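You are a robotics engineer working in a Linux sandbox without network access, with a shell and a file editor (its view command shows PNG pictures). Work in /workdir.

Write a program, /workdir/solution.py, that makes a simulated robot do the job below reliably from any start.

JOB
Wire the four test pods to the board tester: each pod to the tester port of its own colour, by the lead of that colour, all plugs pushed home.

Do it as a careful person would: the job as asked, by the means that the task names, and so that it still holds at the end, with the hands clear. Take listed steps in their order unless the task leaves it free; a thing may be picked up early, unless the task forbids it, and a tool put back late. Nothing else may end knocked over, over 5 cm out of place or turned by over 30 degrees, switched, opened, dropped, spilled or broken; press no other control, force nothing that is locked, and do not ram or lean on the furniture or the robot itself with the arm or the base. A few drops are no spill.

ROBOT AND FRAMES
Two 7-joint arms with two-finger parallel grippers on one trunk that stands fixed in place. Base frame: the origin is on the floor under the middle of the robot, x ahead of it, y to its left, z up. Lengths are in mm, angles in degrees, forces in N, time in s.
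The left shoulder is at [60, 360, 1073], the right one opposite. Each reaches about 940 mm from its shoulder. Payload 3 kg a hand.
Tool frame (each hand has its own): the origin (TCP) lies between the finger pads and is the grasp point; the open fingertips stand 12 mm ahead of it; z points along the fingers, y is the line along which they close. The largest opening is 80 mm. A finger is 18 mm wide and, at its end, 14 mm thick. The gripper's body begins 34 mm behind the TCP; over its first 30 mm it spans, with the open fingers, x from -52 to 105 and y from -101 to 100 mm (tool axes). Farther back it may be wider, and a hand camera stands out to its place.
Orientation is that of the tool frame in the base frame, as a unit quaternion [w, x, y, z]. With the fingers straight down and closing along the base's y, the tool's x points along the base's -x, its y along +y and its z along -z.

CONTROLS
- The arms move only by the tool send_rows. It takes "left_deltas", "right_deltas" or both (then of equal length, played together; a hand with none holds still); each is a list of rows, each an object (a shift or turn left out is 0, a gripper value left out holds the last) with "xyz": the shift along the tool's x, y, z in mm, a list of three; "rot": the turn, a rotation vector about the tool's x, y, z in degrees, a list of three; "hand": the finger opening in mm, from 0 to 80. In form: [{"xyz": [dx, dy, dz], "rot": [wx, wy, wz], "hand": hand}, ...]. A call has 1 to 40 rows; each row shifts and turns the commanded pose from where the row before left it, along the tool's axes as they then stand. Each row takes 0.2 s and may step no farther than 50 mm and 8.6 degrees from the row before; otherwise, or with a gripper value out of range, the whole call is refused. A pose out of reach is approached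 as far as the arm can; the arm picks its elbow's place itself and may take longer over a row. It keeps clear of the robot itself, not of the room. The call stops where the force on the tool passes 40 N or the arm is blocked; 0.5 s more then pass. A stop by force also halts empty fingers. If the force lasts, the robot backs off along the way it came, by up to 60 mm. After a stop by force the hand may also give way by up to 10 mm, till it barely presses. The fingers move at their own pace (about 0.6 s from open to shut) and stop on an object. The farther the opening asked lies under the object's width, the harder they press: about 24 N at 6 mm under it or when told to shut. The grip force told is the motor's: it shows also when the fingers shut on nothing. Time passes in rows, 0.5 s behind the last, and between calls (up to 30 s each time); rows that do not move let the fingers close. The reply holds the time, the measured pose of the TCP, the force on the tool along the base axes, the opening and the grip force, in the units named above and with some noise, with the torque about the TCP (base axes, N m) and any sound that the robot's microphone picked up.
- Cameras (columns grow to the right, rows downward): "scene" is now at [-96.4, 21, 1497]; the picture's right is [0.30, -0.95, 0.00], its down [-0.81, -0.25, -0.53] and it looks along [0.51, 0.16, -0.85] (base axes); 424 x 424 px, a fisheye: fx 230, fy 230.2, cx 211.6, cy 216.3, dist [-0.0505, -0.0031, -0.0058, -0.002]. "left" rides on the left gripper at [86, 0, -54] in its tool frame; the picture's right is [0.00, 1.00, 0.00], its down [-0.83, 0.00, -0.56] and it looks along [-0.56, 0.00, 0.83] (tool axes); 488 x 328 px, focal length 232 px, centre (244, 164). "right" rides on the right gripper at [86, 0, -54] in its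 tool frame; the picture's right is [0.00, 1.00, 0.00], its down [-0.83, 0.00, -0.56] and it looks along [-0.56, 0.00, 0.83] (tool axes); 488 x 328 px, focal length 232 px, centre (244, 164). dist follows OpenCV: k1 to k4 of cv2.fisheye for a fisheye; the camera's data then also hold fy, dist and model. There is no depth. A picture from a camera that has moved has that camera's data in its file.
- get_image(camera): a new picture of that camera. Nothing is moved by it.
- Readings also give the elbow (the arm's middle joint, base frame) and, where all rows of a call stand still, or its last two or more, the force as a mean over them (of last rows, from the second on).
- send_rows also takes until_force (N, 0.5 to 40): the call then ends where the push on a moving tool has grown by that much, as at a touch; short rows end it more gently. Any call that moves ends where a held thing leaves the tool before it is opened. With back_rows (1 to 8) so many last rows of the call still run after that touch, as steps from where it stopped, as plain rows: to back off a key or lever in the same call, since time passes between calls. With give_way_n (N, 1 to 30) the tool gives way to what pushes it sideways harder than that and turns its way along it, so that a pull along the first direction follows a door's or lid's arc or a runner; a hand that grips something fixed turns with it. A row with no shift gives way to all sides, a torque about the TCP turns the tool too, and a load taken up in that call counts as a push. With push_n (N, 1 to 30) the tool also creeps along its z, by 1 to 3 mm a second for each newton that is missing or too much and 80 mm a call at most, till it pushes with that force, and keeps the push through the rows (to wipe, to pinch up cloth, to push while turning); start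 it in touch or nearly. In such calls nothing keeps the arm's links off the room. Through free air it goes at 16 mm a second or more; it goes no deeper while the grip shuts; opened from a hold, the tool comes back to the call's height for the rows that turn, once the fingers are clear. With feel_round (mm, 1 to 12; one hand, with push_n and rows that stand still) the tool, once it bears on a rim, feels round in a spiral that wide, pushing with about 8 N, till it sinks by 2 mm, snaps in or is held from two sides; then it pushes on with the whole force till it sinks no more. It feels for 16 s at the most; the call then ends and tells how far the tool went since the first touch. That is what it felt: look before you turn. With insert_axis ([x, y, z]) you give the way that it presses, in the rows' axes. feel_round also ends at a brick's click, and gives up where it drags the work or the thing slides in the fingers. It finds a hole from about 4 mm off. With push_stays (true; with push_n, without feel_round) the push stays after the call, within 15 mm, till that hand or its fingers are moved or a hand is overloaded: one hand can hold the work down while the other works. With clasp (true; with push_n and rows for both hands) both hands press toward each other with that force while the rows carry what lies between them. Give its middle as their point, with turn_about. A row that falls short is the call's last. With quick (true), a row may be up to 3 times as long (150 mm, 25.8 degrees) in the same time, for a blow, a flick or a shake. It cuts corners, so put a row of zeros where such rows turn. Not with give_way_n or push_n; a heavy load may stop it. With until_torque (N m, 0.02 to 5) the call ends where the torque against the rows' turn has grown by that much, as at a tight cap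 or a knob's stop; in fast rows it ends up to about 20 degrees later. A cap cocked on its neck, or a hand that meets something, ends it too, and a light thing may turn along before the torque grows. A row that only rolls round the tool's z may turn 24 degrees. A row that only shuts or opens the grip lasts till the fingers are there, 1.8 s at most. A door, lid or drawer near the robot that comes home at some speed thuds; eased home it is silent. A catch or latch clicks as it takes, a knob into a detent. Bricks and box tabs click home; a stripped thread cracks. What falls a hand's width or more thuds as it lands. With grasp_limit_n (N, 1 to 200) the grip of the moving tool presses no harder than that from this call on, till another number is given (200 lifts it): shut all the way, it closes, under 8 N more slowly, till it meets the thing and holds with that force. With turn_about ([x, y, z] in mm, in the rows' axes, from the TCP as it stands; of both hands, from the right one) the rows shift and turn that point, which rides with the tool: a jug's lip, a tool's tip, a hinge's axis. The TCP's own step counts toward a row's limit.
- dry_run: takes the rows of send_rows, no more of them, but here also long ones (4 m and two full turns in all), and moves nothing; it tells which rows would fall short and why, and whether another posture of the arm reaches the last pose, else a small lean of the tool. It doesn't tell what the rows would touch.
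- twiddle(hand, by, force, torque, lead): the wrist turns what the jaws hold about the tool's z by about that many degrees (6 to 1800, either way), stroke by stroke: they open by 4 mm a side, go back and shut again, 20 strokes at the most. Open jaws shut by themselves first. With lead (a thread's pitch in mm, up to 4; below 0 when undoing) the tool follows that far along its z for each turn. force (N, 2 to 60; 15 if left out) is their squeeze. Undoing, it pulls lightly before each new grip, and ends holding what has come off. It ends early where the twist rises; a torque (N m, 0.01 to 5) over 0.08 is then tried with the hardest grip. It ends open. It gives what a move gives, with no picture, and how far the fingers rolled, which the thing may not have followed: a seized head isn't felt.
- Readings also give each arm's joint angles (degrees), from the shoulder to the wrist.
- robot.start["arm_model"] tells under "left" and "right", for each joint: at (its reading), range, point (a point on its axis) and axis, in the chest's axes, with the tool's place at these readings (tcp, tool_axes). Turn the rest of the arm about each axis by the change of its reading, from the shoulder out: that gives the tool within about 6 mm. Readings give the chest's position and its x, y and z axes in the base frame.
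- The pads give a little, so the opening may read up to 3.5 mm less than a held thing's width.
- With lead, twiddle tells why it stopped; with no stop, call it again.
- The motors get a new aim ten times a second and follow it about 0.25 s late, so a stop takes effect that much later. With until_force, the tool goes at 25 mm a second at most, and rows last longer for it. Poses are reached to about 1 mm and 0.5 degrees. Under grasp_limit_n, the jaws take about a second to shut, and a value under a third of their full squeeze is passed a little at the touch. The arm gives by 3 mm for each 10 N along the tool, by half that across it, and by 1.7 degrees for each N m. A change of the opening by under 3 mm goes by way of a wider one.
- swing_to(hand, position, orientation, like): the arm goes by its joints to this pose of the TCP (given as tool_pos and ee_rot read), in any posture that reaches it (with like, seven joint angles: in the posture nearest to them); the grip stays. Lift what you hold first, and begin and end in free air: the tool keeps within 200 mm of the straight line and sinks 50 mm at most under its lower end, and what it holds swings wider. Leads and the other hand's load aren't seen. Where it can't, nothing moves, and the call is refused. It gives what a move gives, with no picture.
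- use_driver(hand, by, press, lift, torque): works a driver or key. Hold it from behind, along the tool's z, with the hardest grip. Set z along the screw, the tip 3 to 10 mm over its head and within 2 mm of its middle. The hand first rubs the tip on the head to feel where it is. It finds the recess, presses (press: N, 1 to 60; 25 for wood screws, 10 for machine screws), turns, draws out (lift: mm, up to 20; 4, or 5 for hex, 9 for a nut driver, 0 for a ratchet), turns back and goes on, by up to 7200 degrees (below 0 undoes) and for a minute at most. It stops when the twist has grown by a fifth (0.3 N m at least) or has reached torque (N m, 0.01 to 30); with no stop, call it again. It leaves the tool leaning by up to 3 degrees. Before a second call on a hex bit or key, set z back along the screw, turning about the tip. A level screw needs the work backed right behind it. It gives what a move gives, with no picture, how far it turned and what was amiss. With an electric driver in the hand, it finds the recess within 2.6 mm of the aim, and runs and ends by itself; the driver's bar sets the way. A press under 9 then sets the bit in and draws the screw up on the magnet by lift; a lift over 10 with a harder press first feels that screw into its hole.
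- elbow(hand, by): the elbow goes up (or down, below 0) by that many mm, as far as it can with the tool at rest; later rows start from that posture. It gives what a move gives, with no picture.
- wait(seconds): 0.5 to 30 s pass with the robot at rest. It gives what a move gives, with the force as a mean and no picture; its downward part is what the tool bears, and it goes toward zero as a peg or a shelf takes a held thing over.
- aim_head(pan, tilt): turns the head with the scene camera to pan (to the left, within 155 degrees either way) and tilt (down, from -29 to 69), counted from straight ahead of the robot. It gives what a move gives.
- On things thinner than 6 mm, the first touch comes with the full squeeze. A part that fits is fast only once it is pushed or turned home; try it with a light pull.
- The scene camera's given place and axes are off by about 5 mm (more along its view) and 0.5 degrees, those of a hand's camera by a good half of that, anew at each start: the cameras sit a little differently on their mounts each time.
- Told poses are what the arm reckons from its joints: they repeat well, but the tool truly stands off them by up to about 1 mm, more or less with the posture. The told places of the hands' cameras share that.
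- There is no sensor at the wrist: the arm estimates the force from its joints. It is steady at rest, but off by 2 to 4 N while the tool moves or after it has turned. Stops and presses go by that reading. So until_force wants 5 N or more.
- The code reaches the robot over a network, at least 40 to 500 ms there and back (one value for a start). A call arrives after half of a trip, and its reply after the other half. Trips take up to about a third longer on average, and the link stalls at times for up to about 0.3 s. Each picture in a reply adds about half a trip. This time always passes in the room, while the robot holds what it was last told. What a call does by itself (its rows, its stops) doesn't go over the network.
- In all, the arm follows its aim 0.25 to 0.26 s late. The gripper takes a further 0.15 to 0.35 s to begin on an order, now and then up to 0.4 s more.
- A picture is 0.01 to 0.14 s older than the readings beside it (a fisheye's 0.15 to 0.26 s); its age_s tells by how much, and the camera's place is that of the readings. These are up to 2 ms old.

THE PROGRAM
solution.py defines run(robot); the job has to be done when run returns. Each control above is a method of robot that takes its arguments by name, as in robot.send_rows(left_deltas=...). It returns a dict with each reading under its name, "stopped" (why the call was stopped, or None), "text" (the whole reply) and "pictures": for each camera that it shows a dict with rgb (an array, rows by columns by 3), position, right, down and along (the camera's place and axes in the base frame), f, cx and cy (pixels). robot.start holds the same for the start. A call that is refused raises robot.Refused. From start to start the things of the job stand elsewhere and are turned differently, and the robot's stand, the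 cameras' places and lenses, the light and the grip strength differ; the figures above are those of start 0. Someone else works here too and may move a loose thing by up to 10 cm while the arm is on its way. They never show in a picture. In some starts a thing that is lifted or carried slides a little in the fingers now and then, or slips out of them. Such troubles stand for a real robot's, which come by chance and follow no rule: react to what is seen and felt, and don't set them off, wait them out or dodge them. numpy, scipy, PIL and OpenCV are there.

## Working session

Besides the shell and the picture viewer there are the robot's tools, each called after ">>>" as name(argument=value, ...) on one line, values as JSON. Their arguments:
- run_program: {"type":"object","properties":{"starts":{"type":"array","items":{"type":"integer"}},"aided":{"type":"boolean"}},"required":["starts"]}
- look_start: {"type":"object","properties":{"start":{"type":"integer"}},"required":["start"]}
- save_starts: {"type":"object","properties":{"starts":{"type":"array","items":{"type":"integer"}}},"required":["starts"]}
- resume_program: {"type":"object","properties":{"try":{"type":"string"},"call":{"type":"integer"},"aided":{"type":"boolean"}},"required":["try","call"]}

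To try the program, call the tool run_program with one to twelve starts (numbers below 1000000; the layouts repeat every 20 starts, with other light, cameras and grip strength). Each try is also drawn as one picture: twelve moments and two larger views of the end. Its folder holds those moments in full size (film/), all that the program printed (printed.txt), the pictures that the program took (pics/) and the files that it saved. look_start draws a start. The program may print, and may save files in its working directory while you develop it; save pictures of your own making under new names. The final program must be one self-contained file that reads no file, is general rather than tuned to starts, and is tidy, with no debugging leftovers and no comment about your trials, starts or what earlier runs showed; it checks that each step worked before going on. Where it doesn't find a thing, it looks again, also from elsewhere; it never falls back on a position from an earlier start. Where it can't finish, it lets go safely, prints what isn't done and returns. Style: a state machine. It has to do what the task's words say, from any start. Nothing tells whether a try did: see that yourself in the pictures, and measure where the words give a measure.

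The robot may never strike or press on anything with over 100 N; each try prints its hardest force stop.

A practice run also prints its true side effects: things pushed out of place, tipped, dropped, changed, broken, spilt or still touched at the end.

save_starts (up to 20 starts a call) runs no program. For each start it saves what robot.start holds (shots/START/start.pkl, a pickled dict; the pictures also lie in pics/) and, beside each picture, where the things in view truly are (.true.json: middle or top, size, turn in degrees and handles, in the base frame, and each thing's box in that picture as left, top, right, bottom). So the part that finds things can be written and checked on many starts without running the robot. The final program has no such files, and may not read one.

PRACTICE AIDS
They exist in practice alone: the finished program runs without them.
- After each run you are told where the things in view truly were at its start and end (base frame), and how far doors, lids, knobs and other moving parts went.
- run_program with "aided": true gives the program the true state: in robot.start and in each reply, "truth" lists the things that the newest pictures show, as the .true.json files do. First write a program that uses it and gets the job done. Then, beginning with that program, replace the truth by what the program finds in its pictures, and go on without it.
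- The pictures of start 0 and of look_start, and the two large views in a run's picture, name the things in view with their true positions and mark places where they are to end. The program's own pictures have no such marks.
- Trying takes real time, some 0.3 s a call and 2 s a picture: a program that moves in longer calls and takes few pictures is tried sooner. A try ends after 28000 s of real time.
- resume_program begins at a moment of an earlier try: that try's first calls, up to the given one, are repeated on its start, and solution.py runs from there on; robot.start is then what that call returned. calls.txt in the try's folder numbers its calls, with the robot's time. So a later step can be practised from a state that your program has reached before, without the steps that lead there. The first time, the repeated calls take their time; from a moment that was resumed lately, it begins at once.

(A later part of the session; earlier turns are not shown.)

View /workdir/v/a.png

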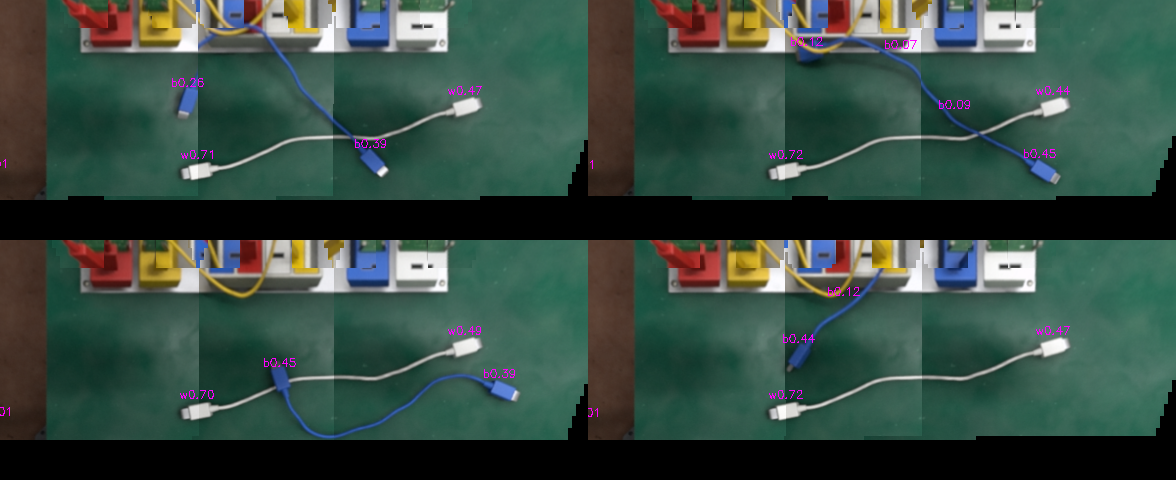

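```bash
cd /workdir && ls && wc -l src/*.py && cat build.sh && cp -r src bak/src_049 && cat src/e_arm.py
```

```text
__pycache__
bak
base_x.py
build.sh
cal.pkl
crop.py
d1.txt
d2.txt
dev.py
dry.py
dry_after.txt
dry_after2.txt
dry_before.txt
e.py
e1.py
e2.py
e3.py
e4.py
e5.py
e6.py
e7.py
ed.py
exp_collect.py
exp_head.py
first.py
hooks.py
lay.pkl
lay.py
mkexp.py
mont.py
p1.py
p2.py
p3.py
p4.py
pics
pp.py
pv.py
rl.py
runs
sec.py
seq.py
shots
show.sh
slip.py
sm.sh
solution.py
src
start0
t1.py
t2.py
t3.py
t4.py
t_plug.py
t_rig.py
t_rig2.py
t_trace.py
tlib.py
tr.sh
v
  147 src/a_geom.py
  120 src/b_rig.py
  219 src/c_plug.py
  144 src/d_bench.py
  133 src/e_arm.py
  188 src/f_grips.py
  665 src/g_job.py
 1616 total
#!/bin/bash
cd /workdir; cat src/[a-z]_*.py > solution.py
[ "$1" = final ] || cat hooks.py >> solution.py
python3 -c "import solution" && wc -l solution.py


# ---------------------------------------------------------------- the arm

SHOULDER = np.array([60.0, -360.0, 1073.0])
STRETCH = 708.0


class Setback(Exception):
    """A step has not worked."""


def in_reach(tool):
    """Whether the wrist stays near enough to the shoulder."""
    flange = tool.to_world([0.0, 0.0, -207.0])
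    inward = tool.R @ unit((SHOULDER - flange) @ tool.R * [1, 1, 0])
    return np.linalg.norm(flange + 88.0 * inward - SHOULDER) < STRETCH


def swivel(tool):
    """The heading of the camera's side, counted on from the wrist's end stop."""
    arm, heading = tool.p - SHOULDER, facing(tool)
    stop = np.degrees(np.arctan2(arm[1], arm[0])) + 45.0
    return (np.degrees(np.arctan2(heading[1], heading[0])) - stop) % 360.0 + stop


def glide(start, goals, step, spin):
    """Rows that lead through the goals in straight lines, never turning across the end stop."""
    rows, last = [], start
    for goal in goals:
        swing = swivel(goal) - swivel(start)
        unswung = Pose(goal.p, turn(UP, -swing) @ goal.R)
        distance, tilt = start.gap(unswung)
        count = int(np.ceil(max(distance / step, (abs(swing) + tilt) / spin, 1.0)))
        for share in np.arange(1, count + 1) / count:
            pose = start.toward(unswung, share)
            pose = Pose(pose.p, turn(UP, swing * share) @ pose.R)
            delta, last = last.inverse() @ pose, pose
            rotation = Rotation.from_matrix(delta.R).as_rotvec(degrees=True)
            rows.append({"xyz": delta.p.tolist(), "rot": rotation.tolist()})
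        start = goal
    return rows


def tool_pose(reply, hand):
    return Pose(np.array(reply[f"{hand}_tool_pos"], float),
                Rotation.from_quat(np.roll(reply[f"{hand}_ee_rot"], -1)).as_matrix())


class Arm:
    """The right arm with its gripper and camera."""

    def __init__(self, robot):
        self.robot = robot
        self.reply = robot.start
        self.aim = self.pose
        self.camera = self.pose.inverse() @ View(robot.start["pictures"]["right"]).told
        self.mount = ORIGIN
        self.gains = np.ones(3, np.float32)
        self.snapped = False

    @property
    def pose(self):
        return tool_pose(self.reply, "right")

    @property
    def opening(self):
        return self.reply["right_width"]

    def send(self, rows, goal, **options):
        """Plays rows that end at `goal`. Returns why they ended early, or None."""
        for first in range(0, len(rows), 40):
            self.reply = self.robot.send_rows(right_deltas=rows[first:first + 40], **options)
            for sound in re.findall("snap|pop", str(self.reply.get("heard"))):
                self.snapped = sound == "snap"
            short = [key for key in self.reply if "out of reach" in key]
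            if self.reply["stopped"] or short:
                self.aim = self.pose
                return self.reply["stopped"] or short[0]
        self.aim = goal
        return None

    def move(self, *goals, step=40.0, spin=8.0, opening=None):
        """Goes through free air. A miss means that the robot aims elsewhere, and is made up for."""
        for _ in range(2):
            rows = glide(self.aim, goals, step, spin) + [{}]
            if opening is not None:
                rows[0]["hand"] = opening
            why = self.send(rows, goals[-1])
            if why:
                raise Setback(f"a move ended early: {why}")
            if self.pose.gap(self.aim)[0] < 4.0 or np.linalg.norm(self.reply["right_contact_force"]) > 7.0:
                return
            self.aim, goals = self.pose, goals[-1:]

    def drift(self, goal, step=40.0):
        """Goes toward a pose that need not be reached."""
        self.send(glide(self.aim, [goal], step, 8.0) + [{}, {}], goal)

    def touch(self, goal, force):
        """Creeps to `goal`, allowing for the arm's present lag. Returns whether something was met."""
        start, goal = self.aim, goal.shifted(self.aim.p - self.pose.p)
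        why = self.send(glide(start, [goal], 4.0, 4.0) + [{}], goal, until_force=force)
        if why and "left the tool" in why:
            raise Setback("the plug has slipped out of the fingers")
        if why:
            way = goal.p - start.p
            self.aim = start.toward(goal, (self.pose.p - start.p) @ way / (way @ way + 1e-9))
        return why is not None

    def grip(self, opening, force=200.0):
        self.send([{"hand": min(opening, 80.0)}, {}], self.aim, grasp_limit_n=force)

    def reaches(self, *goals):
        if not all(in_reach(goal) for goal in goals):
            return False
        reply = self.robot.dry_run(right_deltas=glide(self.aim, goals, 200.0, 40.0))
        return not any("fall short" in key for key in reply)

    def look(self):
        view = View(self.robot.get_image(camera="right")["pictures"]["right"])
        view.tool, view.opening = view.told @ self.camera.inverse(), self.opening
        view.rgb *= self.gains
        view.correct(self.mount)
        return view

    def look_from(self, place, axes):
        """A picture with the camera at `place`, or as near to it as the arm reaches."""
        tool = Pose(place - axes @ self.camera.p, axes)
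        while not in_reach(tool):
            tool = tool.shifted(10.0 * level(SHOULDER - tool.p))
        self.drift(tool)
        return self.look()
```

```bash
cd /workdir && cat src/g_job.py
```

```text
# ---------------------------------------------------------------- the job

class State(enum.Enum):
    SURVEY = enum.auto()    # find the sockets and calibrate the camera on them
    CHOOSE = enum.auto()    # look at the bench, pick a plug and a way to get at it
    PUSH = enum.auto()      # push a plug to where it can be taken
    GRIP = enum.auto()      # take a lying plug
    STAGE = enum.auto()     # put it down where the hand has room
    TILT = enum.auto()      # lower the hand round it
    LAY_FLAT = enum.auto()  # roll over a plug that stands on its narrow side
    CARRY = enum.auto()     # turn it upright and bring it over its socket
    INSERT = enum.auto()    # push it home
    RELEASE = enum.auto()   # let go and back away
    UNPLUG = enum.auto()    # take a seated plug out again
    TOW = enum.auto()       # pull a lead's stray end into the open
    RECOVER = enum.auto()   # get clear after a setback
    CHECK = enum.auto()     # look at all seated plugs
    PRESS = enum.auto()     # set one straight and press it home
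    FINISH = enum.auto()
    DONE = enum.auto()


@dataclass
class Task:
    """The plug in work. Without a socket it is only to be moved."""
    colour: str
    plug: Pose
    tether: Tether
    socket: int = None
    wired: set = None       # the sockets that will be filled when it is next taken
    depth: float = CLEAR_OF_RIG
    across: str = None      # the lead that it is to be lifted over
    tow: bool = False
    grip: Grip = None
    push: tuple = None
    held: Pose = None
    aside: float = 0.0
    misses: int = 0
    setting_down: bool = False


LEFT_PARK = np.array([330.0, 560.0, 1130.0])
LOOKOUTS = ((400, 100, 1180), (370, -100, 1180), (500, 0, 1230), (420, 250, 1200), (500, -250, 1200))
# Views: the camera's place in the rig's frame, its side's heading and the fingers' lean.
RIG_VIEWS = (((160, -110, 205), -Y, 10), ((0, -110, 205), -Y, 10), ((-160, -110, 205), -Y, 10),
             ((-120, -40, 225), -X, 25), ((20, -40, 225), -X, 25), ((0, -190, 150), -Y, -25),
             ((-20, -40, 225), X, 25), ((120, -40, 225), X, 25))
BENCH_VIEWS = tuple(((x, -150, 240), -Y, 14) for x in (-170, 0, 170))
OTHER_BENCH_VIEWS = tuple(((x, -185, 190), -Y, 14) for x in (-220, -90, 90, 250))
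SOCKET_VIEWS = tuple(((x, -165, 110), -Y, -25) for x in (-170, -85, 0, 85, 170))
# How far a fit may stray from its guess: along, then about the plug's axes.
NEARBY = (5.0, 5.0, 2.0, 6.0, 6.0, 15.0)
IN_HAND = (5.0, 2.0, 1.0, 1.5, 2.0, 3.0)
IN_SOCKET = (2.0, 3.0, 3.0, 3.0, 8.0, 10.0)
# The fingertips' way across and up from the top of a plug that they roll over.
ROLLING = ((0.0, -2.5), (6.0, -2.0), (13.0, -3.5), (23.0, -8.5), (27.0, -8.5), (27.0, 0.0))
# How far a seated plug may lean along the row and across it, and stand prouder than the others,
# before and after it has been pressed.
STRAIGHT, PASSABLE = (2.2, 5.0, 0.6), (4.0, 6.0, 1.0)
TRAVEL_HEIGHT = 160.0
# The most setbacks, tasks and preparing moves that a lead may take, and rolls and presses for a plug.
MOST_SETBACKS, MOST_TASKS, MOST_MOVES, MOST_ROLLS, MOST_PRESSES = 12, 24, 5, 4, 3


class Job:
    def __init__(self, robot):
        self.robot, self.arm = robot, Arm(robot)
        self.rig = self.colours = self.plan = self.task = self.lead = None
        self.seated, self.crossings, self.tried = set(), [], []
        self.loose, self.routes, self.strays, self.doubtful = {}, {}, {}, {}
        self.setbacks, self.tasks_begun, self.postponed = Counter(), Counter(), Counter()
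        self.moves, self.rolls, self.presses = Counter(), Counter(), Counter()

    def step(self, state):
        try:
            return getattr(self, state.name.lower())()
        except (Setback, self.robot.Refused) as setback:
            print(f"{state.name.lower()}: {setback}")
            self.setbacks[self.lead] += 1
            if state is State.FINISH:
                return State.DONE
            return State.RECOVER if self.colours and self.setbacks[self.lead] < 2 * MOST_SETBACKS else State.FINISH

    # ---- what is known

    @property
    def bench(self):
        return self.rig.p[2]

    @property
    def front(self):
        return -self.rig.R[:, 1]

    def depth_of(self, point):
        return self.rig.to_local(point)[1]

    def socket_place(self, socket):
        return self.rig.to_world(SOCKETS[socket])

    def sockets(self, colour):
        return [socket for socket, name in enumerate(self.colours) if name == colour]

    def empty_sockets(self, colour):
        return [socket for socket in self.sockets(colour) if socket not in self.seated]

    def lacks_plug(self, colour):
        return len(self.loose[colour]) < len(self.empty_sockets(colour))

    def anchor(self, colour):
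        """A socket that the lead is already plugged into, or None."""
        return min(self.seated.intersection(self.sockets(colour)), default=None)

    def room(self, beside, wired=None):
        """The room among the loose leads but those of the colours `beside`,
        now or once the sockets `wired` are filled."""
        filled = [sorted((wired or self.seated).intersection(self.sockets(colour))) for colour in COLOURS]
        loose = [plug for colour in COLOURS if colour not in beside for plug in self.loose[colour]]
        return Room(self.rig, filled, loose)

    def side_of(self, place, other):
        """The direction along the row in which a place lies from another."""
        return self.rig.R[:, 0] * np.sign((place - other) @ self.rig.R[:, 0])

    def lose(self, socket):
        """Notes that a plug has come out of its socket."""
        print(f"a {self.colours[socket]} plug has come out")
        self.seated.remove(socket)
        self.strays[self.colours[socket]] = self.socket_place(socket)

    def may_press(self):
        return any(self.presses[socket] < MOST_PRESSES for socket in self.doubtful)

    def holding(self, width):
        return abs(self.arm.opening - width) < 1.5

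    # ---- looking

    def view_from(self, place, heading, lean):
        return self.arm.look_from(self.rig.to_world(place), self.rig.R @ leaning(heading, lean))

    def views_from(self, row):
        """Pictures from a row of places, beginning at its nearer end."""
        return [self.view_from(*view) for view in (row[::-1] if self.rig.to_local(self.arm.aim.p)[0] > 0 else row)]

    def note_losses(self, views):
        """Takes a plug for gone where two views show the slot of its socket. Returns whether any is."""
        empty = [socket for socket in sorted(self.seated)
                 if sum(find_slot(view, self.socket_place(socket), self.rig.R, 2.0) is not None for view in views) > 1]
        for socket in empty:
            self.lose(socket)
        return bool(empty)

    def scan(self, leads):
        """Finds the loose plugs, looking from elsewhere if any of these leads lacks one, and how the leads lie."""
        views, self.loose = [], {colour: [] for colour in COLOURS}
        for row in (BENCH_VIEWS, OTHER_BENCH_VIEWS):
            views += self.views_from(row)
            self.note_losses(views[-len(row):])
            self.plan = Plan(views, self.rig, 5.0)
            for colour in filter(self.lacks_plug, COLOURS):
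                plugs = find_plugs(views[-len(row):], self.plan, colour, self.bench, len(self.empty_sockets(colour)))
                plugs.sort(key=lambda plug: self.rig.to_local(plug.p)[0])
                self.loose[colour] = max(self.loose[colour], plugs, key=len)
            if not any(map(self.lacks_plug, leads)):
                break
        self.routes = {colour: self.plan.route(colour, plugs)
                       for colour, plugs in self.loose.items() if len(plugs) == 2}
        self.crossings = self.plan.crossings(self.routes)

    def watch(self, *guesses):
        """Looks at the lying plug from where the hand is and updates its pose."""
        view = self.arm.look()
        fits = [refit([view], guess, self.task.colour, NEARBY, (0.0, -4.0, 4.0)) for guess in guesses]
        self.task.plug, score = max(fits, key=lambda fit: fit[1])
        if score < 0.3:
            raise Setback(f"the {self.task.colour} plug is not where it was")

    def check_grip(self):
        """Looks at the plug between the fingers and updates how it sits there."""
        task, view = self.task, self.arm.look()
        plug, score = refit([view], view.tool @ task.held, task.colour, IN_HAND, (0.0, -4.0, 4.0, 8.0))
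        task.held = squared(view.tool.inverse() @ plug)
        if score < 0.25 or not self.holding(PLUG_WIDTH) or not -15.0 < task.held.inverse().p[0] < -1.0:
            raise Setback(f"the {self.task.colour} plug has slipped")
        return view

    def sight(self, view):
        """Notes how far along the row the socket shows beside its reckoned place."""
        place = self.socket_place(self.task.socket)
        slot = find_slot(view, place, self.rig.R, 4.0)
        self.task.aside = 0.0 if slot is None else (view.on_plane(slot, place[2]) - place) @ self.rig.R[:, 0]

    # ---- planning

    def sequence(self, leads):
        """The lead in work goes first, else the one next to the rig; but those that lie on it go before it."""
        def rank(colour):
            depth = sum(self.depth_of(plug.p) for plug in self.loose[colour])
            return self.postponed[colour], self.anchor(colour) is None, colour != self.lead, -depth

        leads = sorted(leads, key=rank)
        pile = leads[:1]
        while True:
            uppers = {crossing.upper for crossing in self.crossings if crossing.lower == pile[0]} - set(pile)
            above = [colour for colour in leads
                     if colour in uppers and self.postponed[colour] <= self.postponed[pile[0]]]
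            if not above:
                return pile + [colour for colour in leads if colour not in pile]
            pile.insert(0, above[0])

    def pairings(self, colour):
        """For a loose lead: the plug that goes first, its socket and the other plug. That pairing
        leads which leaves the other plug on the side of its own socket, and drags it less."""
        def rank(pairing):
            first, socket, second = pairing
            along = self.rig.R[:, 0] @ (second.p - self.socket_place(socket))
            return along * (self.rig.R[:, 0] @ (second.p - first.p)) < 0, apart(second.p, self.socket_place(socket))

        return sorted(zip(self.loose[colour], self.sockets(colour), self.loose[colour][::-1]), key=rank)

    def trailing(self, plug, end):
        """The tether of a plug whose lead's other end lies loose."""
        return Tether(end, LEAD - 70.0, LEAD, self.side_of(plug.p, end))

    def shift(self, colour, plug, other, **options):
        """The task of moving a plug while its lead's other end stays."""
        tether = replace(self.trailing(plug, other.p), least=LEAD - 60.0)
        return Task(colour, plug, tether, wired=set(self.seated), depth=NEAR_RIG, **options)

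    def untwisting(self, colour):
        """Moves that take other leads off this one."""
        for crossing in self.crossings:
            if crossing.lower == colour:
                pinned = [other.along_lower for other in self.crossings if other.lower == crossing.upper] or [0.5]
                plugs = self.loose[crossing.upper][::-1 if crossing.along_upper > max(pinned) else 1]
                yield self.shift(crossing.upper, *plugs, across=colour)

    def preparations(self, leads):
        """Moves to make before the first of these leads is wired, so that no plug
        is left too near to the socket of its other end, or out of the hand's reach."""
        first, socket, second = self.pairings(leads[0])[0]
        seat, wired = self.socket_place(socket), self.seated | {socket}
        if (apart(second.p, seat) < SLACK - 20.0 or not self.room(leads[:1], wired).frees(second, 4.0)
                or not self.room(COLOURS, wired).frees(second.shifted(-SPRING * self.front))):
            tether = Tether(seat, SLACK, TAUT + 10.0, self.side_of(second.p, first.p))
            yield Task(leads[0], second, tether, wired=wired, depth=NEAR_RIG)
        wired = self.seated.union(self.sockets(leads[0]))
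        for count, colour in enumerate(leads[1:], 2):
            for plug, other in itertools.permutations(self.loose[colour], 2):
                if not self.room(leads[:count], wired).frees(plug, 4.0):
                    yield replace(self.shift(colour, plug, other), wired=wired)

    def tasks(self, leads):
        """What may be done next for the first of these leads, the best first."""
        colour = leads[0]
        plugs, sockets, anchor = self.loose[colour], self.empty_sockets(colour), self.anchor(colour)
        if len(plugs) == 2:
            yield from self.untwisting(colour)
            yield from self.preparations(leads)
            for first, socket, second in self.pairings(colour):
                if self.depth_of(second.p) > NEAR_RIG and not self.room([colour]).frees(second):
                    yield self.shift(colour, first, second, tow=True)
                yield Task(colour, first, self.trailing(first, second.p), socket)
        elif plugs and anchor is not None:
            seat = self.socket_place(anchor)
            tether = Tether(seat, SLACK, TAUT, self.side_of(self.socket_place(sockets[0]), seat))
            if self.rolls[colour] < MOST_ROLLS or not on_edge(plugs[0]):
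                yield Task(colour, plugs[0], tether, sockets[0])
        elif plugs:
            end = self.strays.get(colour, plugs[0].to_world(-LEAD * X))
            if self.depth_of(end) > NEAR_RIG:
                end = end + max(0.0, self.depth_of(end)) * self.front
                yield Task(colour, plugs[0], self.trailing(plugs[0], end), wired=set(self.seated), tow=True)
            points_right = plugs[0].R[:, 0] @ self.rig.R[:, 0] > 0
            yield Task(colour, plugs[0], self.trailing(plugs[0], end), sockets[int(points_right)])

    def is_new(self, plug, way):
        """Whether this way has not yet been tried twice on the plug as it lies."""
        return sum(way == earlier and apart(plug.p, place) < 8.0 for place, earlier in self.tried) < 2

    def find_grip(self, task, careful):
        """A grip that has room; if `careful`, one with which the plug gets to a good place."""
        room, grips, barred = self.room([task.colour]), ALL_GRIPS, set()
        if task.socket is not None and not on_edge(task.plug):
            grips = [STEEP, Grip(STEEP.lean, opening=NARROW)] + grips
            clutter = self.plan.clutter(task.colour, task.plug.to_world(UNDER_FINGERS))
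            if self.anchor(task.colour) is None and clutter < 0.02:
                grips.insert(0, LOW)
        for grip in grips:
            tool = grip.on(task.plug, self.bench)
            if (grip.straight().skew not in barred and self.is_new(task.plug, grip)
                    and room.admits(tool, grip.opening) and self.arm.reaches(tool.shifted(45.0 * UP), tool)):
                if not careful or task.tow or grip == LOW or self.leads_on(task, grip):
< truncated lines 296-356 >
...ight):
        return Pose(at_height(tool.p, max(tool.p[2], self.bench + height)), tool.R)

    def descend(self, tool):
        """Brings the fingers down beside the plug."""
        self.arm.move(tool.shifted(16.0 * UP))
        if self.arm.touch(tool, 10.0) and self.arm.pose.p[2] > tool.p[2] + 2.5:
            raise Setback("the fingers met something on the way down")

    def back_away(self):
        """Takes the hand out from among the sockets, toward the robot."""
        depth = self.depth_of(self.arm.aim.p)
        if depth > -35.0:
            self.arm.drift(self.arm.aim.shifted((depth + 40.0) * self.front + 3.0 * UP), step=10.0)
            self.arm.drift(self.raised(self.arm.aim.shifted(60.0 * self.front), 95.0), step=25.0)

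    def leave(self):
        """Ends the task with the empty hand high over the bench. Beside the rig it draws
        back before it rises, so as not to hook a cable."""
        arm, self.task = self.arm, None
        if self.rig.to_local(arm.aim.p)[2] < 90.0:
            hand = self.rig.to_local(arm.aim.to_world(HAND))
            overhang = hand[hand[:, 2] < 150.0, 1].max() - NEAR_RIG
            if overhang > 10.0 and len(self.seated) > 1:
                arm.drift(self.raised(arm.aim, 45.0))
                arm.drift(arm.aim.shifted(overhang * self.front))
            arm.drift(self.raised(arm.aim, TRAVEL_HEIGHT - 20.0))
        return State.CHOOSE

    # ---- states

    def survey(self):
        left = tool_pose(self.robot.start, "left")
        self.robot.send_rows(left_deltas=[{"xyz": ((LEFT_PARK - left.p) @ left.R / 10).tolist()}] * 10)
        for place in LOOKOUTS:
            self.rig = find_rig(self.arm.look_from(np.array(place, float), leaning(-X, 5.0)))
            if self.rig is None:
                continue
            views = [self.view_from(*view) for view in RIG_VIEWS]
            self.rig, mount, counts, spread = calibrate(views, self.rig)
            colours, gains = read_colours(views, self.rig)
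            if counts.min() >= 2 and spread < 0.4 and colours:
                self.colours, self.arm.mount, self.arm.gains = colours, mount, gains
                return State.CHOOSE
        return State.FINISH

    def choose(self):
        leads = [colour for colour in COLOURS if self.empty_sockets(colour)
                 and self.setbacks[colour] < MOST_SETBACKS and self.tasks_begun[colour] < MOST_TASKS]
        if not leads:
            self.lead = None
            return State.CHECK
        self.scan([colour for colour in leads if self.anchor(colour) is not None] or leads)
        leads = self.sequence(leads)
        colour = self.lead = leads[0]
        if not self.lacks_plug(colour):
            self.strays.pop(colour, None)
        for careful in (True, False):
            for task in self.tasks(leads):
                if task.wired is not None and (self.moves[task.colour] >= MOST_MOVES or not careful):
                    continue
                task.grip = self.find_grip(task, careful)
                if not (task.grip or task.tow or task.across):
                    task.push = self.find_push(task, careful)
                if task.grip or task.push:
                    self.task = task
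                    self.tried.append((task.plug.p, task.grip))
                    (self.tasks_begun if task.wired is None else self.moves)[task.colour] += 1
                    return State.GRIP if task.grip else State.PUSH
        for plug in self.loose[colour]:
            if self.depth_of(plug.p) > NEAR_RIG:
                self.strays[colour] = plug.p
        if self.anchor(colour) is not None and (colour in self.strays or self.postponed[colour]):
            self.strays.update((colour, plug.p) for plug in self.loose[colour])
            self.tasks_begun[colour] += 1
            self.rolls[colour] = self.moves[colour] = 0
            return State.UNPLUG
        self.postponed[colour] += 1
        self.setbacks[colour] += 1
        raise Setback(f"no {colour} plug can be had just now")

    def push(self):
        arm, (start, end), planned = self.arm, self.task.push, self.task.plug
        arm.move(self.raised(start, TRAVEL_HEIGHT), start.shifted(35.0 * UP), opening=0.0)
        self.watch(planned)
        shift = (self.task.plug.p - planned.p) * [1, 1, 0]
        self.descend(start.shifted(shift))
        arm.touch(end.shifted(shift), 10.0)
        arm.move(arm.aim.shifted(25.0 * UP + 3.0 * level(start.p - end.p)))
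        return self.leave()

    def grip(self):
        task, arm = self.task, self.arm
        tool = task.grip.on(task.plug, self.bench)
        arm.move(self.raised(tool, TRAVEL_HEIGHT), tool.shifted(25.0 * UP), opening=task.grip.opening)
        self.watch(task.plug)
        self.descend(task.grip.on(task.plug, self.bench))
        arm.grip(0.0)
        if not PLUG_THICKNESS - 1.5 < arm.opening < task.grip.opening - 2.0:
            raise Setback(f"the fingers closed to {arm.opening:.1f} mm, which is no plug")
        task.held = squared(arm.pose.inverse() @ task.plug)
        if task.grip not in (LOW, STEEP) or on_edge(task.plug) or not self.holding(PLUG_WIDTH):
            task.socket = None
        task.grip = task.grip.straight()
        if task.tow:
            return State.TOW
        return State.CARRY if task.grip == LOW and task.socket is not None else State.STAGE

    def stage(self):
        task, arm = self.task, self.arm
        width = arm.opening
        task.plug = self.find_place(task, arm.aim)
        if task.plug is None:
            raise Setback(f"there is no free place for the {task.colour} plug")
        goal = task.grip.on(task.plug, self.bench)
        if max(arm.aim.gap(goal)) > 6.0:
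            lifted = self.raised(arm.aim, goal.p[2] - self.bench + 22.0)
            arm.move(lifted, self.raised(goal, lifted.p[2] - self.bench), goal.shifted(9.0 * UP), step=25.0)
        arm.touch(goal, 8.0)
        if task.socket is not None:
            return State.TILT
        arm.grip(max(CAGE, width + 8.0))
        task.held = None
        return self.leave() if abs(width - PLUG_WIDTH) < 1.5 else State.LAY_FLAT

    def tilt(self):
        task, arm = self.task, self.arm
        if not self.holding(PLUG_WIDTH):
            raise Setback(f"the {self.task.colour} plug has slipped")
        arm.grip(0.0, force=2.0)
        arm.move(*(Grip(lean).on(task.plug, self.bench) for lean in np.linspace(STEEP.lean, LOW.lean, 8)[1:]))
        arm.grip(0.0)
        task.grip, task.held = LOW, squared(arm.pose.inverse() @ task.plug)
        return State.CARRY

    def lay_flat(self):
        """One finger's inner edge bears on the plug and draws it over; the other follows and presses it flat.
        A plug on its corner goes the short way. For one on its narrow side, the cable's twist
        mostly helps toward the robot; if it stands up again, the other way is tried."""
        task, arm = self.task, self.arm
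        arm.move(arm.aim.shifted(25.0 * UP))
        self.watch(*(lying(at_height(task.plug.p, self.bench), task.plug.R[:, 0], roll) for roll in (0, 45, -45, 90)))
        across = task.plug.R[:, 1]
        if abs(across[2]) < 0.3:
            return self.leave()
        side = across * across[2]
        if abs(across[2]) > 0.95:
            side = self.front * (-1) ** self.rolls[task.colour]
            self.rolls[task.colour] += 1
        tool = task.grip.on(task.plug, self.bench)
        way = tool.R[:, 1] * np.copysign(1.0, tool.R[:, 1] @ side)
        top = tool.shifted((self.bench + 2 * BODY[1] - finger_points(tool, 0.0)[:, 2].min()) * UP - 6.5 * way)
        arm.grip(12.0)
        arm.move(top.shifted(6.0 * UP), step=10.0)
        for ahead, rise in ROLLING:
            arm.move(top.shifted(ahead * way + rise * UP), step=2.0)
        arm.grip(CAGE)
        return self.leave()

    def carry(self):
        arm = self.arm
        self.check_grip()
        gate = self.home_pose().shifted(50.0 * self.front + 60.0 * UP)
        arm.move(self.raised(arm.aim, 85.0), gate.shifted(45.0 * self.front), gate, step=30.0)
        self.sight(self.check_grip())
        hover = self.home_pose().shifted(25.0 * UP)
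        arm.move(hover.shifted(30.0 * self.front + 2.0 * UP), hover, step=15.0)
        return State.INSERT

    def insert(self):
        task, arm = self.task, self.arm
        self.check_grip()
        home = self.home_pose()
        arm.snapped = False
        arm.move(home.shifted(12.0 * UP), step=7.0)
        arm.touch(home.shifted(5.0 * UP), 7.0)
        arm.send([{}] * 2, None, push_n=22.0, feel_round=4.0, insert_axis=(-UP @ arm.aim.R).tolist())
        arm.aim = arm.pose
        if arm.snapped:
            return State.RELEASE
        task.misses += 1
        arm.move(self.raised(arm.aim, home.p[2] - self.bench + 25.0), step=7.0)
        if task.misses > 1:
            raise Setback(f"the {self.task.colour} plug has not snapped in")
        return State.INSERT

    def release(self):
        self.arm.grip(SNUG)
        self.seated.add(self.task.socket)
        self.back_away()
        return self.leave()

    def unplug(self):
        arm, colour = self.arm, self.lead
        socket = self.anchor(colour)
        seat, grasp = seated_pose(self.rig, socket), LOW.on(ORIGIN, -BODY[2])
        tool = seat @ grasp
        arm.move(tool.shifted(90.0 * self.front + 60.0 * UP), tool.shifted(35.0 * self.front + 2.0 * UP),
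                 opening=SNUG - 1.0)
        if arm.touch(tool, 15.0) and arm.pose.gap(tool)[0] > 3.0:
            raise Setback(f"the fingers do not get round the seated {colour} plug")
        arm.grip(0.0)
        self.seated.remove(socket)
        if not self.holding(PLUG_WIDTH):
            raise Setback(f"there is no {colour} plug in its socket")
        self.task = Task(colour, seat, self.trailing(seat, self.strays.get(colour, seat.p)), tow=True,
                         grip=LOW, held=grasp.inverse(), setting_down=True)
        arm.move(arm.aim.shifted(25.0 * UP), step=5.0)
        self.back_away()
        return State.TOW

    def tow(self):
        """Draws the lead toward the robot until its stray end is off the rig."""
        task, arm = self.task, self.arm
        stray, lifted = task.tether.end, self.raised(arm.aim, 130.0)
        arm.move(lifted)
        if self.depth_of(stray) > NEAR_RIG:
            way = level(self.front + 0.6 * level(lifted.p - stray))
            arm.drift(Pose(at_height(stray + (LEAD + 45.0) * way, lifted.p[2]), lifted.R), step=20.0)
        if arm.opening < 2.0:
            raise Setback(f"the {task.colour} plug has slipped")
        task.tether = Tether(drawn(stray, arm.aim.p, LEAD - 45.0), LEAD - 25.0, LEAD)
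        task.depth, task.setting_down = CLEAR_OF_RIG, True
        self.strays.pop(task.colour, None)
        return State.STAGE

    def recover(self):
        """Puts down what is held, in a free place if that can be done, and gets the hand clear."""
        task, arm = self.task, self.arm
        arm.send([{}] * 3, arm.aim)
        if task is not None and task.held is not None and arm.opening > 2.0:
            self.back_away()
            if not task.setting_down:
                task.socket, task.setting_down = None, True
                return State.STAGE
            spot = np.clip(self.rig.to_local(arm.aim.p), (-220.0, -180.0, 0.0), (300.0, CLEAR_OF_RIG, 200.0))
            arm.drift(Pose(self.rig.to_world(spot), arm.aim.R))
            arm.touch(Pose(at_height(arm.aim.p, self.bench + 15.0), arm.aim.R), 8.0)
        elif task is not None and task.held is not None and self.depth_of(arm.aim.p) > -100.0:
            self.strays[task.colour] = arm.aim.p
        arm.grip(arm.opening + 6.0)
        self.back_away()
        return self.leave()

    def check(self):
        if not self.seated:
            return State.FINISH
        self.arm.drift(self.raised(self.arm.aim, 100.0))
        self.arm.grip(80.0)
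        views, plugs, faults, self.doubtful = self.views_from(SOCKET_VIEWS), {}, {}, {}
        if self.note_losses(views):
            return self.leave()
        for socket in sorted(self.seated):
            seat = seated_pose(self.rig, socket)
            near = sorted(views, key=lambda view: apart(view.camera.p, seat.p))[:3]
            plug, score = refit(near, seat, self.colours[socket], IN_SOCKET)
            if score > 0.2:
                plugs[socket] = plug
                faults[socket] = [*np.degrees(abs(plug.R[:, 0] @ seat.R[:, 1:])), plug.p[2] - seat.p[2]]
            elif not self.presses[socket]:
                self.doubtful[socket] = seat
        for socket, fault in faults.items():
            usual = np.clip(np.median([other[2] for other in faults.values()]), -1.0, 0.6)
            if any(fault - usual * UP > (PASSABLE if self.presses[socket] else STRAIGHT)):
                self.doubtful[socket] = plugs[socket]
        return State.PRESS if self.may_press() else State.FINISH

    def press(self):
        """The fingers come round the plug's sleeve, draw it upright and bear on the shoulders."""
        arm = self.arm
        socket = min(self.doubtful, key=lambda socket: self.presses[socket])
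        plug = self.doubtful.pop(socket)
        self.presses[socket] += 1
        shoulders = seated_pose(self.rig, socket).to_world(-BODY[0] * X)
        outside = edge_at(shoulders + 50.0 * self.front + 15.0 * UP, self.rig.R @ leaning(-Y, -36.0))
        arm.move(outside, opening=22.0)
        axes = self.rig.R @ leaning(-Y, self.pressing_lean(shoulders + 18.0 * self.front))
        top, entry = edge_at(shoulders, axes), edge_at(plug.to_world(-(BODY[0] + 4.5) * X), axes)
        over = Pose(at_height(top.p, entry.p[2]), axes)
        arm.move(entry.shifted(18.0 * self.front), entry, step=10.0)
        arm.move(over)
        arm.grip(8.5)
        arm.touch(top.shifted(-16.0 * UP), 17.0)
        if arm.pose.p[2] < top.p[2] - 7.0:
            self.lose(socket)
        arm.move(over, opening=14.0)
        arm.move(over.shifted(18.0 * self.front + 2.0 * UP), outside, step=12.0)
        return State.PRESS if self.may_press() else self.leave()

    def finish(self):
        if self.colours is None:
            print("not done: the tester and its pods were not found, so no lead is plugged in")
            return State.DONE
        for socket, colour in enumerate(self.colours):
            name = f"{colour} {'pod' if abs(SOCKETS[socket, 0]) > 100 else 'port of the tester'}"
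            if socket not in self.seated:
                print(f"not done: the {name} has no plug")
            elif socket in self.doubtful:
                print(f"not done: the plug in the {name} does not look pushed home")
        self.arm.grip(max(CAGE, self.arm.opening))
        self.back_away()
        self.leave()
        self.arm.drift(self.rig @ Pose(np.array([0.0, -160.0, 250.0]), leaning(-Y, 0.0)))
        return State.DONE


def run(robot):
    job, state = Job(robot), State.SURVEY
    while state is not State.DONE:
        state = job.step(state)
```

```bash
cd /workdir && sed -n 285,362p src/g_job.py; cat src/f_grips.py
```

```text
        room, grips, barred = self.room([task.colour]), ALL_GRIPS, set()
        if task.socket is not None and not on_edge(task.plug):
            grips = [STEEP, Grip(STEEP.lean, opening=NARROW)] + grips
            clutter = self.plan.clutter(task.colour, task.plug.to_world(UNDER_FINGERS))
            if self.anchor(task.colour) is None and clutter < 0.02:
                grips.insert(0, LOW)
        for grip in grips:
            tool = grip.on(task.plug, self.bench)
            if (grip.straight().skew not in barred and self.is_new(task.plug, grip)
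                    and room.admits(tool, grip.opening) and self.arm.reaches(tool.shifted(45.0 * UP), tool)):
                if not careful or task.tow or grip == LOW or self.leads_on(task, grip):
                    return grip
                barred.add(grip.straight().skew)
        return None

    def leads_on(self, task, grip):
        """Whether the plug can be put down on its own side with this grip, and nearby if it is not yet due."""
        trial = replace(task, grip=grip, socket=task.socket if grip == STEEP and not on_edge(task.plug) else None)
        place = self.find_place(trial, grip.on(task.plug, self.bench))
        return (place is not None and not task.tether.astray(place.p)
                and (task.colour == self.lead or apart(place.p, task.plug.p) < 95.0))

    def find_push(self, task, careful):
        """A push that frees the plug; if `careful`, one that leaves the other plugs alone."""
        room, plug = self.room([task.colour] if careful else COLOURS, task.wired), task.plug
        least = 0.0 if task.wired is None else task.tether.least - 20.0
        for start, way in pushes(plug, self.rig) if self.is_new(plug, None) else ():
            place = drawn(plug.p + way, task.tether.end, task.tether.most + 10.0)
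            end, goal = start.shifted(place - plug.p + 4.5 * unit(way)), Pose(place, plug.R)
            path = [Box(plug.toward(goal, share), BODY).skin(6.0) for share in (0.25, 0.5, 0.75, 1.0)]
            if (self.depth_of(place) > -175.0 and apart(place, task.tether.end) > least
                    and self.room([task.colour]).admits(start, 0.0) and room.admits(end, 0.0, 0.0)
                    and room.clearance(np.concatenate(path)) > -1.0 and room.frees(goal, 4.5)
                    and self.arm.reaches(start.shifted(45.0 * UP), start, end)):
                return start, end
        return None

    def find_place(self, task, tool):
        """A place where the plug, held by the tool, can be put down and has room for its next grip."""
        grip = task.grip.straight()
        here = lying(at_height(tool.p, self.bench), turn(UP, grip.skew) @ facing(tool))
        room, later = self.room([task.colour]), self.room([task.colour], task.wired)
        fences = [Fence(route, colour == task.across, colour == self.lead) for colour, route in self.routes.items()
                  if self.lead != task.colour != colour and not task.setting_down]
        for place in staging_places(here, task.colour, self.plan, task.tether, task.depth, fences):
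            goal, sprung = grip.on(place, self.bench), place.shifted(-SPRING * self.front)
            if abs(swivel(goal) - swivel(tool)) > 130.0 or room.clearance(Box(place, BODY).skin(6.0)) < 8.0:
                continue
            then = [(STEEP, place), (STEEP, sprung)] if task.socket is None else [(LOW, place)]
            then = [next_grip.on(plug, self.bench) for next_grip, plug in then]
            path = [tool.toward(goal, share).shifted(22.0 * UP) for share in (0.2, 0.4, 0.7) if not task.setting_down]
            if (all(later.admits(pose, CAGE, 4.0) for pose in then) and room.admits(goal, CAGE)
                    and all(room.admits(pose, PLUG_WIDTH, 0.0) for pose in path)
                    and self.arm.reaches(goal.shifted(22.0 * UP), goal, then[0])):
                return place
        return None

    def pressing_lean(self, point):
        """The more the fingers lean, the better they clear the neighbouring cables; the wrist sets the limit."""
        for lean in (-50.0, -47.0, -44.0, -41.0):
            if self.arm.reaches(edge_at(point, self.rig.R @ leaning(-Y, lean - 1.5))):
                return lean
        return -38.0

    def home_pose(self):
        """The tool's pose with the held plug pushed home."""
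        seat = seated_pose(self.rig, self.task.socket).shifted(self.task.aside * self.rig.R[:, 0])
        return seat @ self.task.held.inverse()

    # ---- moving

    def raised(self, tool, height):
        return Pose(at_height(tool.p, max(tool.p[2], self.bench + height)), tool.R)

    def descend(self, tool):
        """Brings the fingers down beside the plug."""
        self.arm.move(tool.shifted(16.0 * UP))
        if self.arm.touch(tool, 10.0) and self.arm.pose.p[2] > tool.p[2] + 2.5:


# ---------------------------------------------------------------- grips and room for the hand

CAGE, NARROW, SNUG = 25.0, 21.5, 19.6
PLUG_WIDTH, PLUG_THICKNESS = 16.1, 10.2
SEATED_AXES = np.stack([-UP, X, -Y], axis=1)
# A loose plug lies well between SLACK and TAUT from the socket of its other end: much nearer,
# the cable's twist turns it over. LEAD is a lead's length between the middles of its plugs.
SLACK, TAUT, LEAD = 215.0, 268.0, 341.0
NEAR_RIG, CLEAR_OF_RIG = -55.0, -120.0
# How far its cable may draw a loose plug toward the rig.
SPRING = 12.0

HAND = np.concatenate([Box.between(ORIGIN, low, high).skin(7.0) for low, high in (
    ((-28, -100, -105), (28, 100, -37)), ((-52, -20, -84), (-28, 20, -48)),
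    ((28, -25, -95), (100, 25, -54)), ((-45, -45, -210), (45, 45, -105)))])
FINGER = np.concatenate([Box.between(ORIGIN, low, high).skin(4.0) for low, high in (
    ((-9, 0, -12), (9, 14, 12.3)), ((-11, 4, -24), (11, 21, -12)), ((-12, 8, -37), (12, 26, -24)))])
FINGER_EDGE = np.array([9.0, 0.0, 12.3])


def finger_points(tool, opening):
    finger = FINGER + [0.0, opening / 2, 0.0]
    return tool.to_world(np.concatenate([finger, finger * [1, -1, 1]]))


def edge_at(point, axes):
    """The tool's pose with the fingertips' edge on the camera's side at a point."""
    return Pose(point - axes @ FINGER_EDGE, axes)


def seated_pose(rig, socket):
    return rig @ Pose(SOCKETS[socket] + UP * BODY[0], SEATED_AXES)


def rig_boxes(rig):
    """The plate, the tester, the pods with their boards, and all that stands beyond."""
    spans = [((-PLATE[0], PLATE[1], 0), (PLATE[0], 70, 3.5)), ((-76, -13, 0), (76, 70, 28)),
             ((-900, 150, 0), (900, 600, 200))]
    for x in SOCKETS[abs(SOCKETS[:, 0]) > 100, 0]:
        spans += [((x - 26, -16, 0), (x + 26, 70, 22)), ((x - 26, 16, 0), (x + 26, 70, 32))]
    return [Box.between(rig, low, high) for low, high in spans]


class Room:
    """What the hand must not touch: the bench, the rig, loose plugs, and the seated plugs with
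    the cables that rise from them. `wired` lists the filled sockets of each lead."""

    def __init__(self, rig, wired, loose):
        self.bench = rig.p[2]
        self.boxes = rig_boxes(rig)
        for places in (SOCKETS[sockets] for sockets in wired if sockets):
            self.boxes += [Box.between(rig, place - [9, 7, 0], place + [9, 7, 50]) for place in places]
            self.boxes.append(Box.between(rig, (places[:, 0].min() - 4, 10, 0), (places[:, 0].max() + 4, 55, 150)))
        self.boxes += [Box.between(plug, (-20, -8.5, -5.5), (20, 8.5, 5.5)) for plug in loose]

    def clearance(self, points):
        return min(box.distance(points).min() for box in self.boxes)

    def admits(self, tool, opening, margin=3.0):
        hand = tool.to_world(HAND)
        return (hand[:, 2].min() > self.bench + margin and self.clearance(hand) > margin
                and self.clearance(finger_points(tool, opening)) > margin - 2.5)

    def frees(self, plug, margin=3.0):
        """Whether the hand can take a plug here without much ado."""
        return any(self.admits(grip.on(plug, self.bench), grip.opening, margin) for grip in PLAIN_GRIPS)


@dataclass(frozen=True)
class Grip:
    """How the hand takes a lying plug: the lean of the fingers, and the heading of the
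    camera's side counted from that of the plug's tip."""
    lean: float
    skew: float = 0.0
    opening: float = field(default=CAGE, compare=False)

    def straight(self):
        """This grip once the pads have turned the plug into line."""
        return Grip(self.lean, 180.0 * round(self.skew / 180.0))

    def on(self, plug, bench):
        """The tool's pose, with the fingertips just above the plug's underside."""
        ahead, gap = (np.interp(self.lean, (0.0, 30.0, 50.0), ends) for ends in ((1.5, -2.0, -5.0), (5.0, 3.8, 1.2)))
        heading = turn(UP, self.skew) @ level(plug.R[:, 0])
        axes = leaning(heading, self.lean)
        drop = -finger_points(Pose(np.zeros(3), axes), 0.0)[:, 2].min()
        underside = plug.p[2] - abs(plug.R[2, 1:]) @ BODY[1:]
        return Pose(at_height(plug.p + ahead * heading, max(bench, underside - 1.5) + gap + drop), axes)


# Only LOW leaves room for the camera at the socket. STEEP is turned into it with the plug held;
# the others serve to move a plug.
LOW, STEEP = Grip(50.0), Grip(30.0)
LEANS = (30, 15, 0, -15)
PLAIN_GRIPS = [Grip(lean, skew, opening) for opening in (CAGE, NARROW) for skew in (0, 180) for lean in LEANS]
ALL_GRIPS = PLAIN_GRIPS + [Grip(lean, side + skew, CAGE + 0.4 * abs(skew)) for skew in (15, -15, 30, -30)
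                           for side in (0, 180) for lean in LEANS]


def squared(held):
    """A plug's pose in the tool's frame once the pads have straightened it."""
    x = unit(held.R[:, 0] * [1, 0, 1])
    return Pose(held.p, np.stack([x, -Y, np.cross(x, -Y)], axis=1))


def on_edge(plug):
    return abs(plug.R[2, 1]) > abs(plug.R[2, 2])


def drawn(point, end, length):
    """Where a loose plug ends up once the other end of its cable is at `end`."""
    return point if apart(point, end) < length else at_height(end + length * level(point - end), point[2])


def pushes(plug, rig):
    """Ways for the shut fingers to push a lying plug, from behind toward the robot or from its
    tip along its length: the tool's pose at the start, and how far the plug is to go."""
    front, axis = -rig.R[:, 1], level(plug.R[:, 0])
    side = np.cross(UP, axis) * np.copysign(1.0, np.cross(UP, axis) @ front)
    place = at_height(plug.p, rig.p[2])
    for length in (25.0, 40.0, 55.0, 70.0, 85.0):
        for share, lean in itertools.product((0.0, 0.5), (-10.0, -25.0, -32.0)) if side @ front > 0.6 else ():
            heading = level(side + share * (front - side))
            behind = 13.0 + 14.0 * np.linalg.norm(heading - side)
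            yield edge_at(place - behind * side + 5.5 * UP, leaning(heading, lean)), length * side
        for lean in (0.0, -12.0) if 30.0 < length < 60.0 else ():
            yield edge_at(place + 41.0 * axis + 8.0 * side + 2.5 * UP, leaning(side, lean)), -length * axis


UNDER_FINGERS = np.array([[x, y, 0.0] for x in range(-14, 11, 4) for y in (-22, -18, -14, -10, 10, 14, 18, 22)])
UNDER_PLUG = np.array([[x, y, 0.0] for x in range(-24, 25, 4) for y in (-8, -4, 0, 4, 8)])


@dataclass
class Tether:
    """Where a lead's other end is or will be, the least and the greatest distance
    of a plug from there, and the side that this plug belongs on, if any."""
    end: np.ndarray
    least: float
    most: float
    side: np.ndarray = field(default_factory=lambda: np.zeros(3))

    def astray(self, places):
        return (places - self.end) @ self.side < 0


@dataclass
class Fence:
    """The route of another lead, whether a moved plug is to cross it, and whether that is a must."""
    route: np.ndarray
    crossed: bool
    strict: bool

    def costs(self, start, places, heading):
        """What it costs to take a plug from `start` to each of the places."""
        crossings = np.isfinite(cuts(start.to_world([TIP_END]), places + TIP_END[0] * heading, self.route)).sum(axis=1)
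        wrong = crossings % 2 != self.crossed
        if not self.strict:
            return 250.0 * wrong
        gaps = [cKDTree(self.route[:, :2]).query((places + ahead * heading)[:, :2])[0] for ahead in (0.0, TIP_END[0])]
        return np.where(wrong | (np.min(gaps, axis=0) < 14.0), np.inf, 0.0)


def staging_places(plug, colour, plan, tether, depth, fences):
    """Poses in which the plug might be laid down no nearer to the rig than `depth`, the best first."""
    rig, options = plan.rig, []
    spots = [rig.to_local(plug.p) * [1, 1, 0]] + [[x, y, 0] for x in range(-220, 301, 12) for y in range(-184, -50, 8)]
    spots = np.array([spot for spot in spots if -190 < spot[1] <= depth])
    places, end = rig.to_world(spots), tether.end
    spans = np.linalg.norm((places - end)[:, :2], axis=1)
    costs = (np.linalg.norm((places - plug.p)[:, :2], axis=1) + 1.5 * np.maximum(0.0, -165.0 - spots[:, 1])
             + 5.0 * np.maximum(0.0, tether.least - spans) + 30.0 * np.maximum(0.0, spans - tether.most)
             + 1000.0 * tether.astray(places))
    costs[spans > tether.most + 12.0] = np.inf
    for swing in range(-120, 121, 15):
        heading = turn(UP, swing) @ level(plug.R[:, 0])
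        if heading @ rig.R[:, 1] < 0.35:
            bends = np.degrees(np.arccos(np.clip((places - end) @ heading / (spans + 1e-9), -1.0, 1.0)))
            totals = (costs + (0.8 + abs(swing) / 100) * abs(swing) + 5.0 * np.maximum(0.0, bends - 25.0)
                      + sum(fence.costs(plug, places, heading) for fence in fences))
            options += [(total, place, heading) for total, place in zip(totals, places) if total < np.inf]
    options.sort(key=lambda option: option[0])
    options = [(cost, lying(place, heading)) for cost, place, heading in options[:1000]]
    options.sort(key=lambda option: option[0] + 600.0 * plan.clutter(colour, option[1].to_world(UNDER_FINGERS))
                 + 500.0 * plan.clutter(colour, option[1].to_world(UNDER_PLUG)))
    return [place for _, place in options]
```

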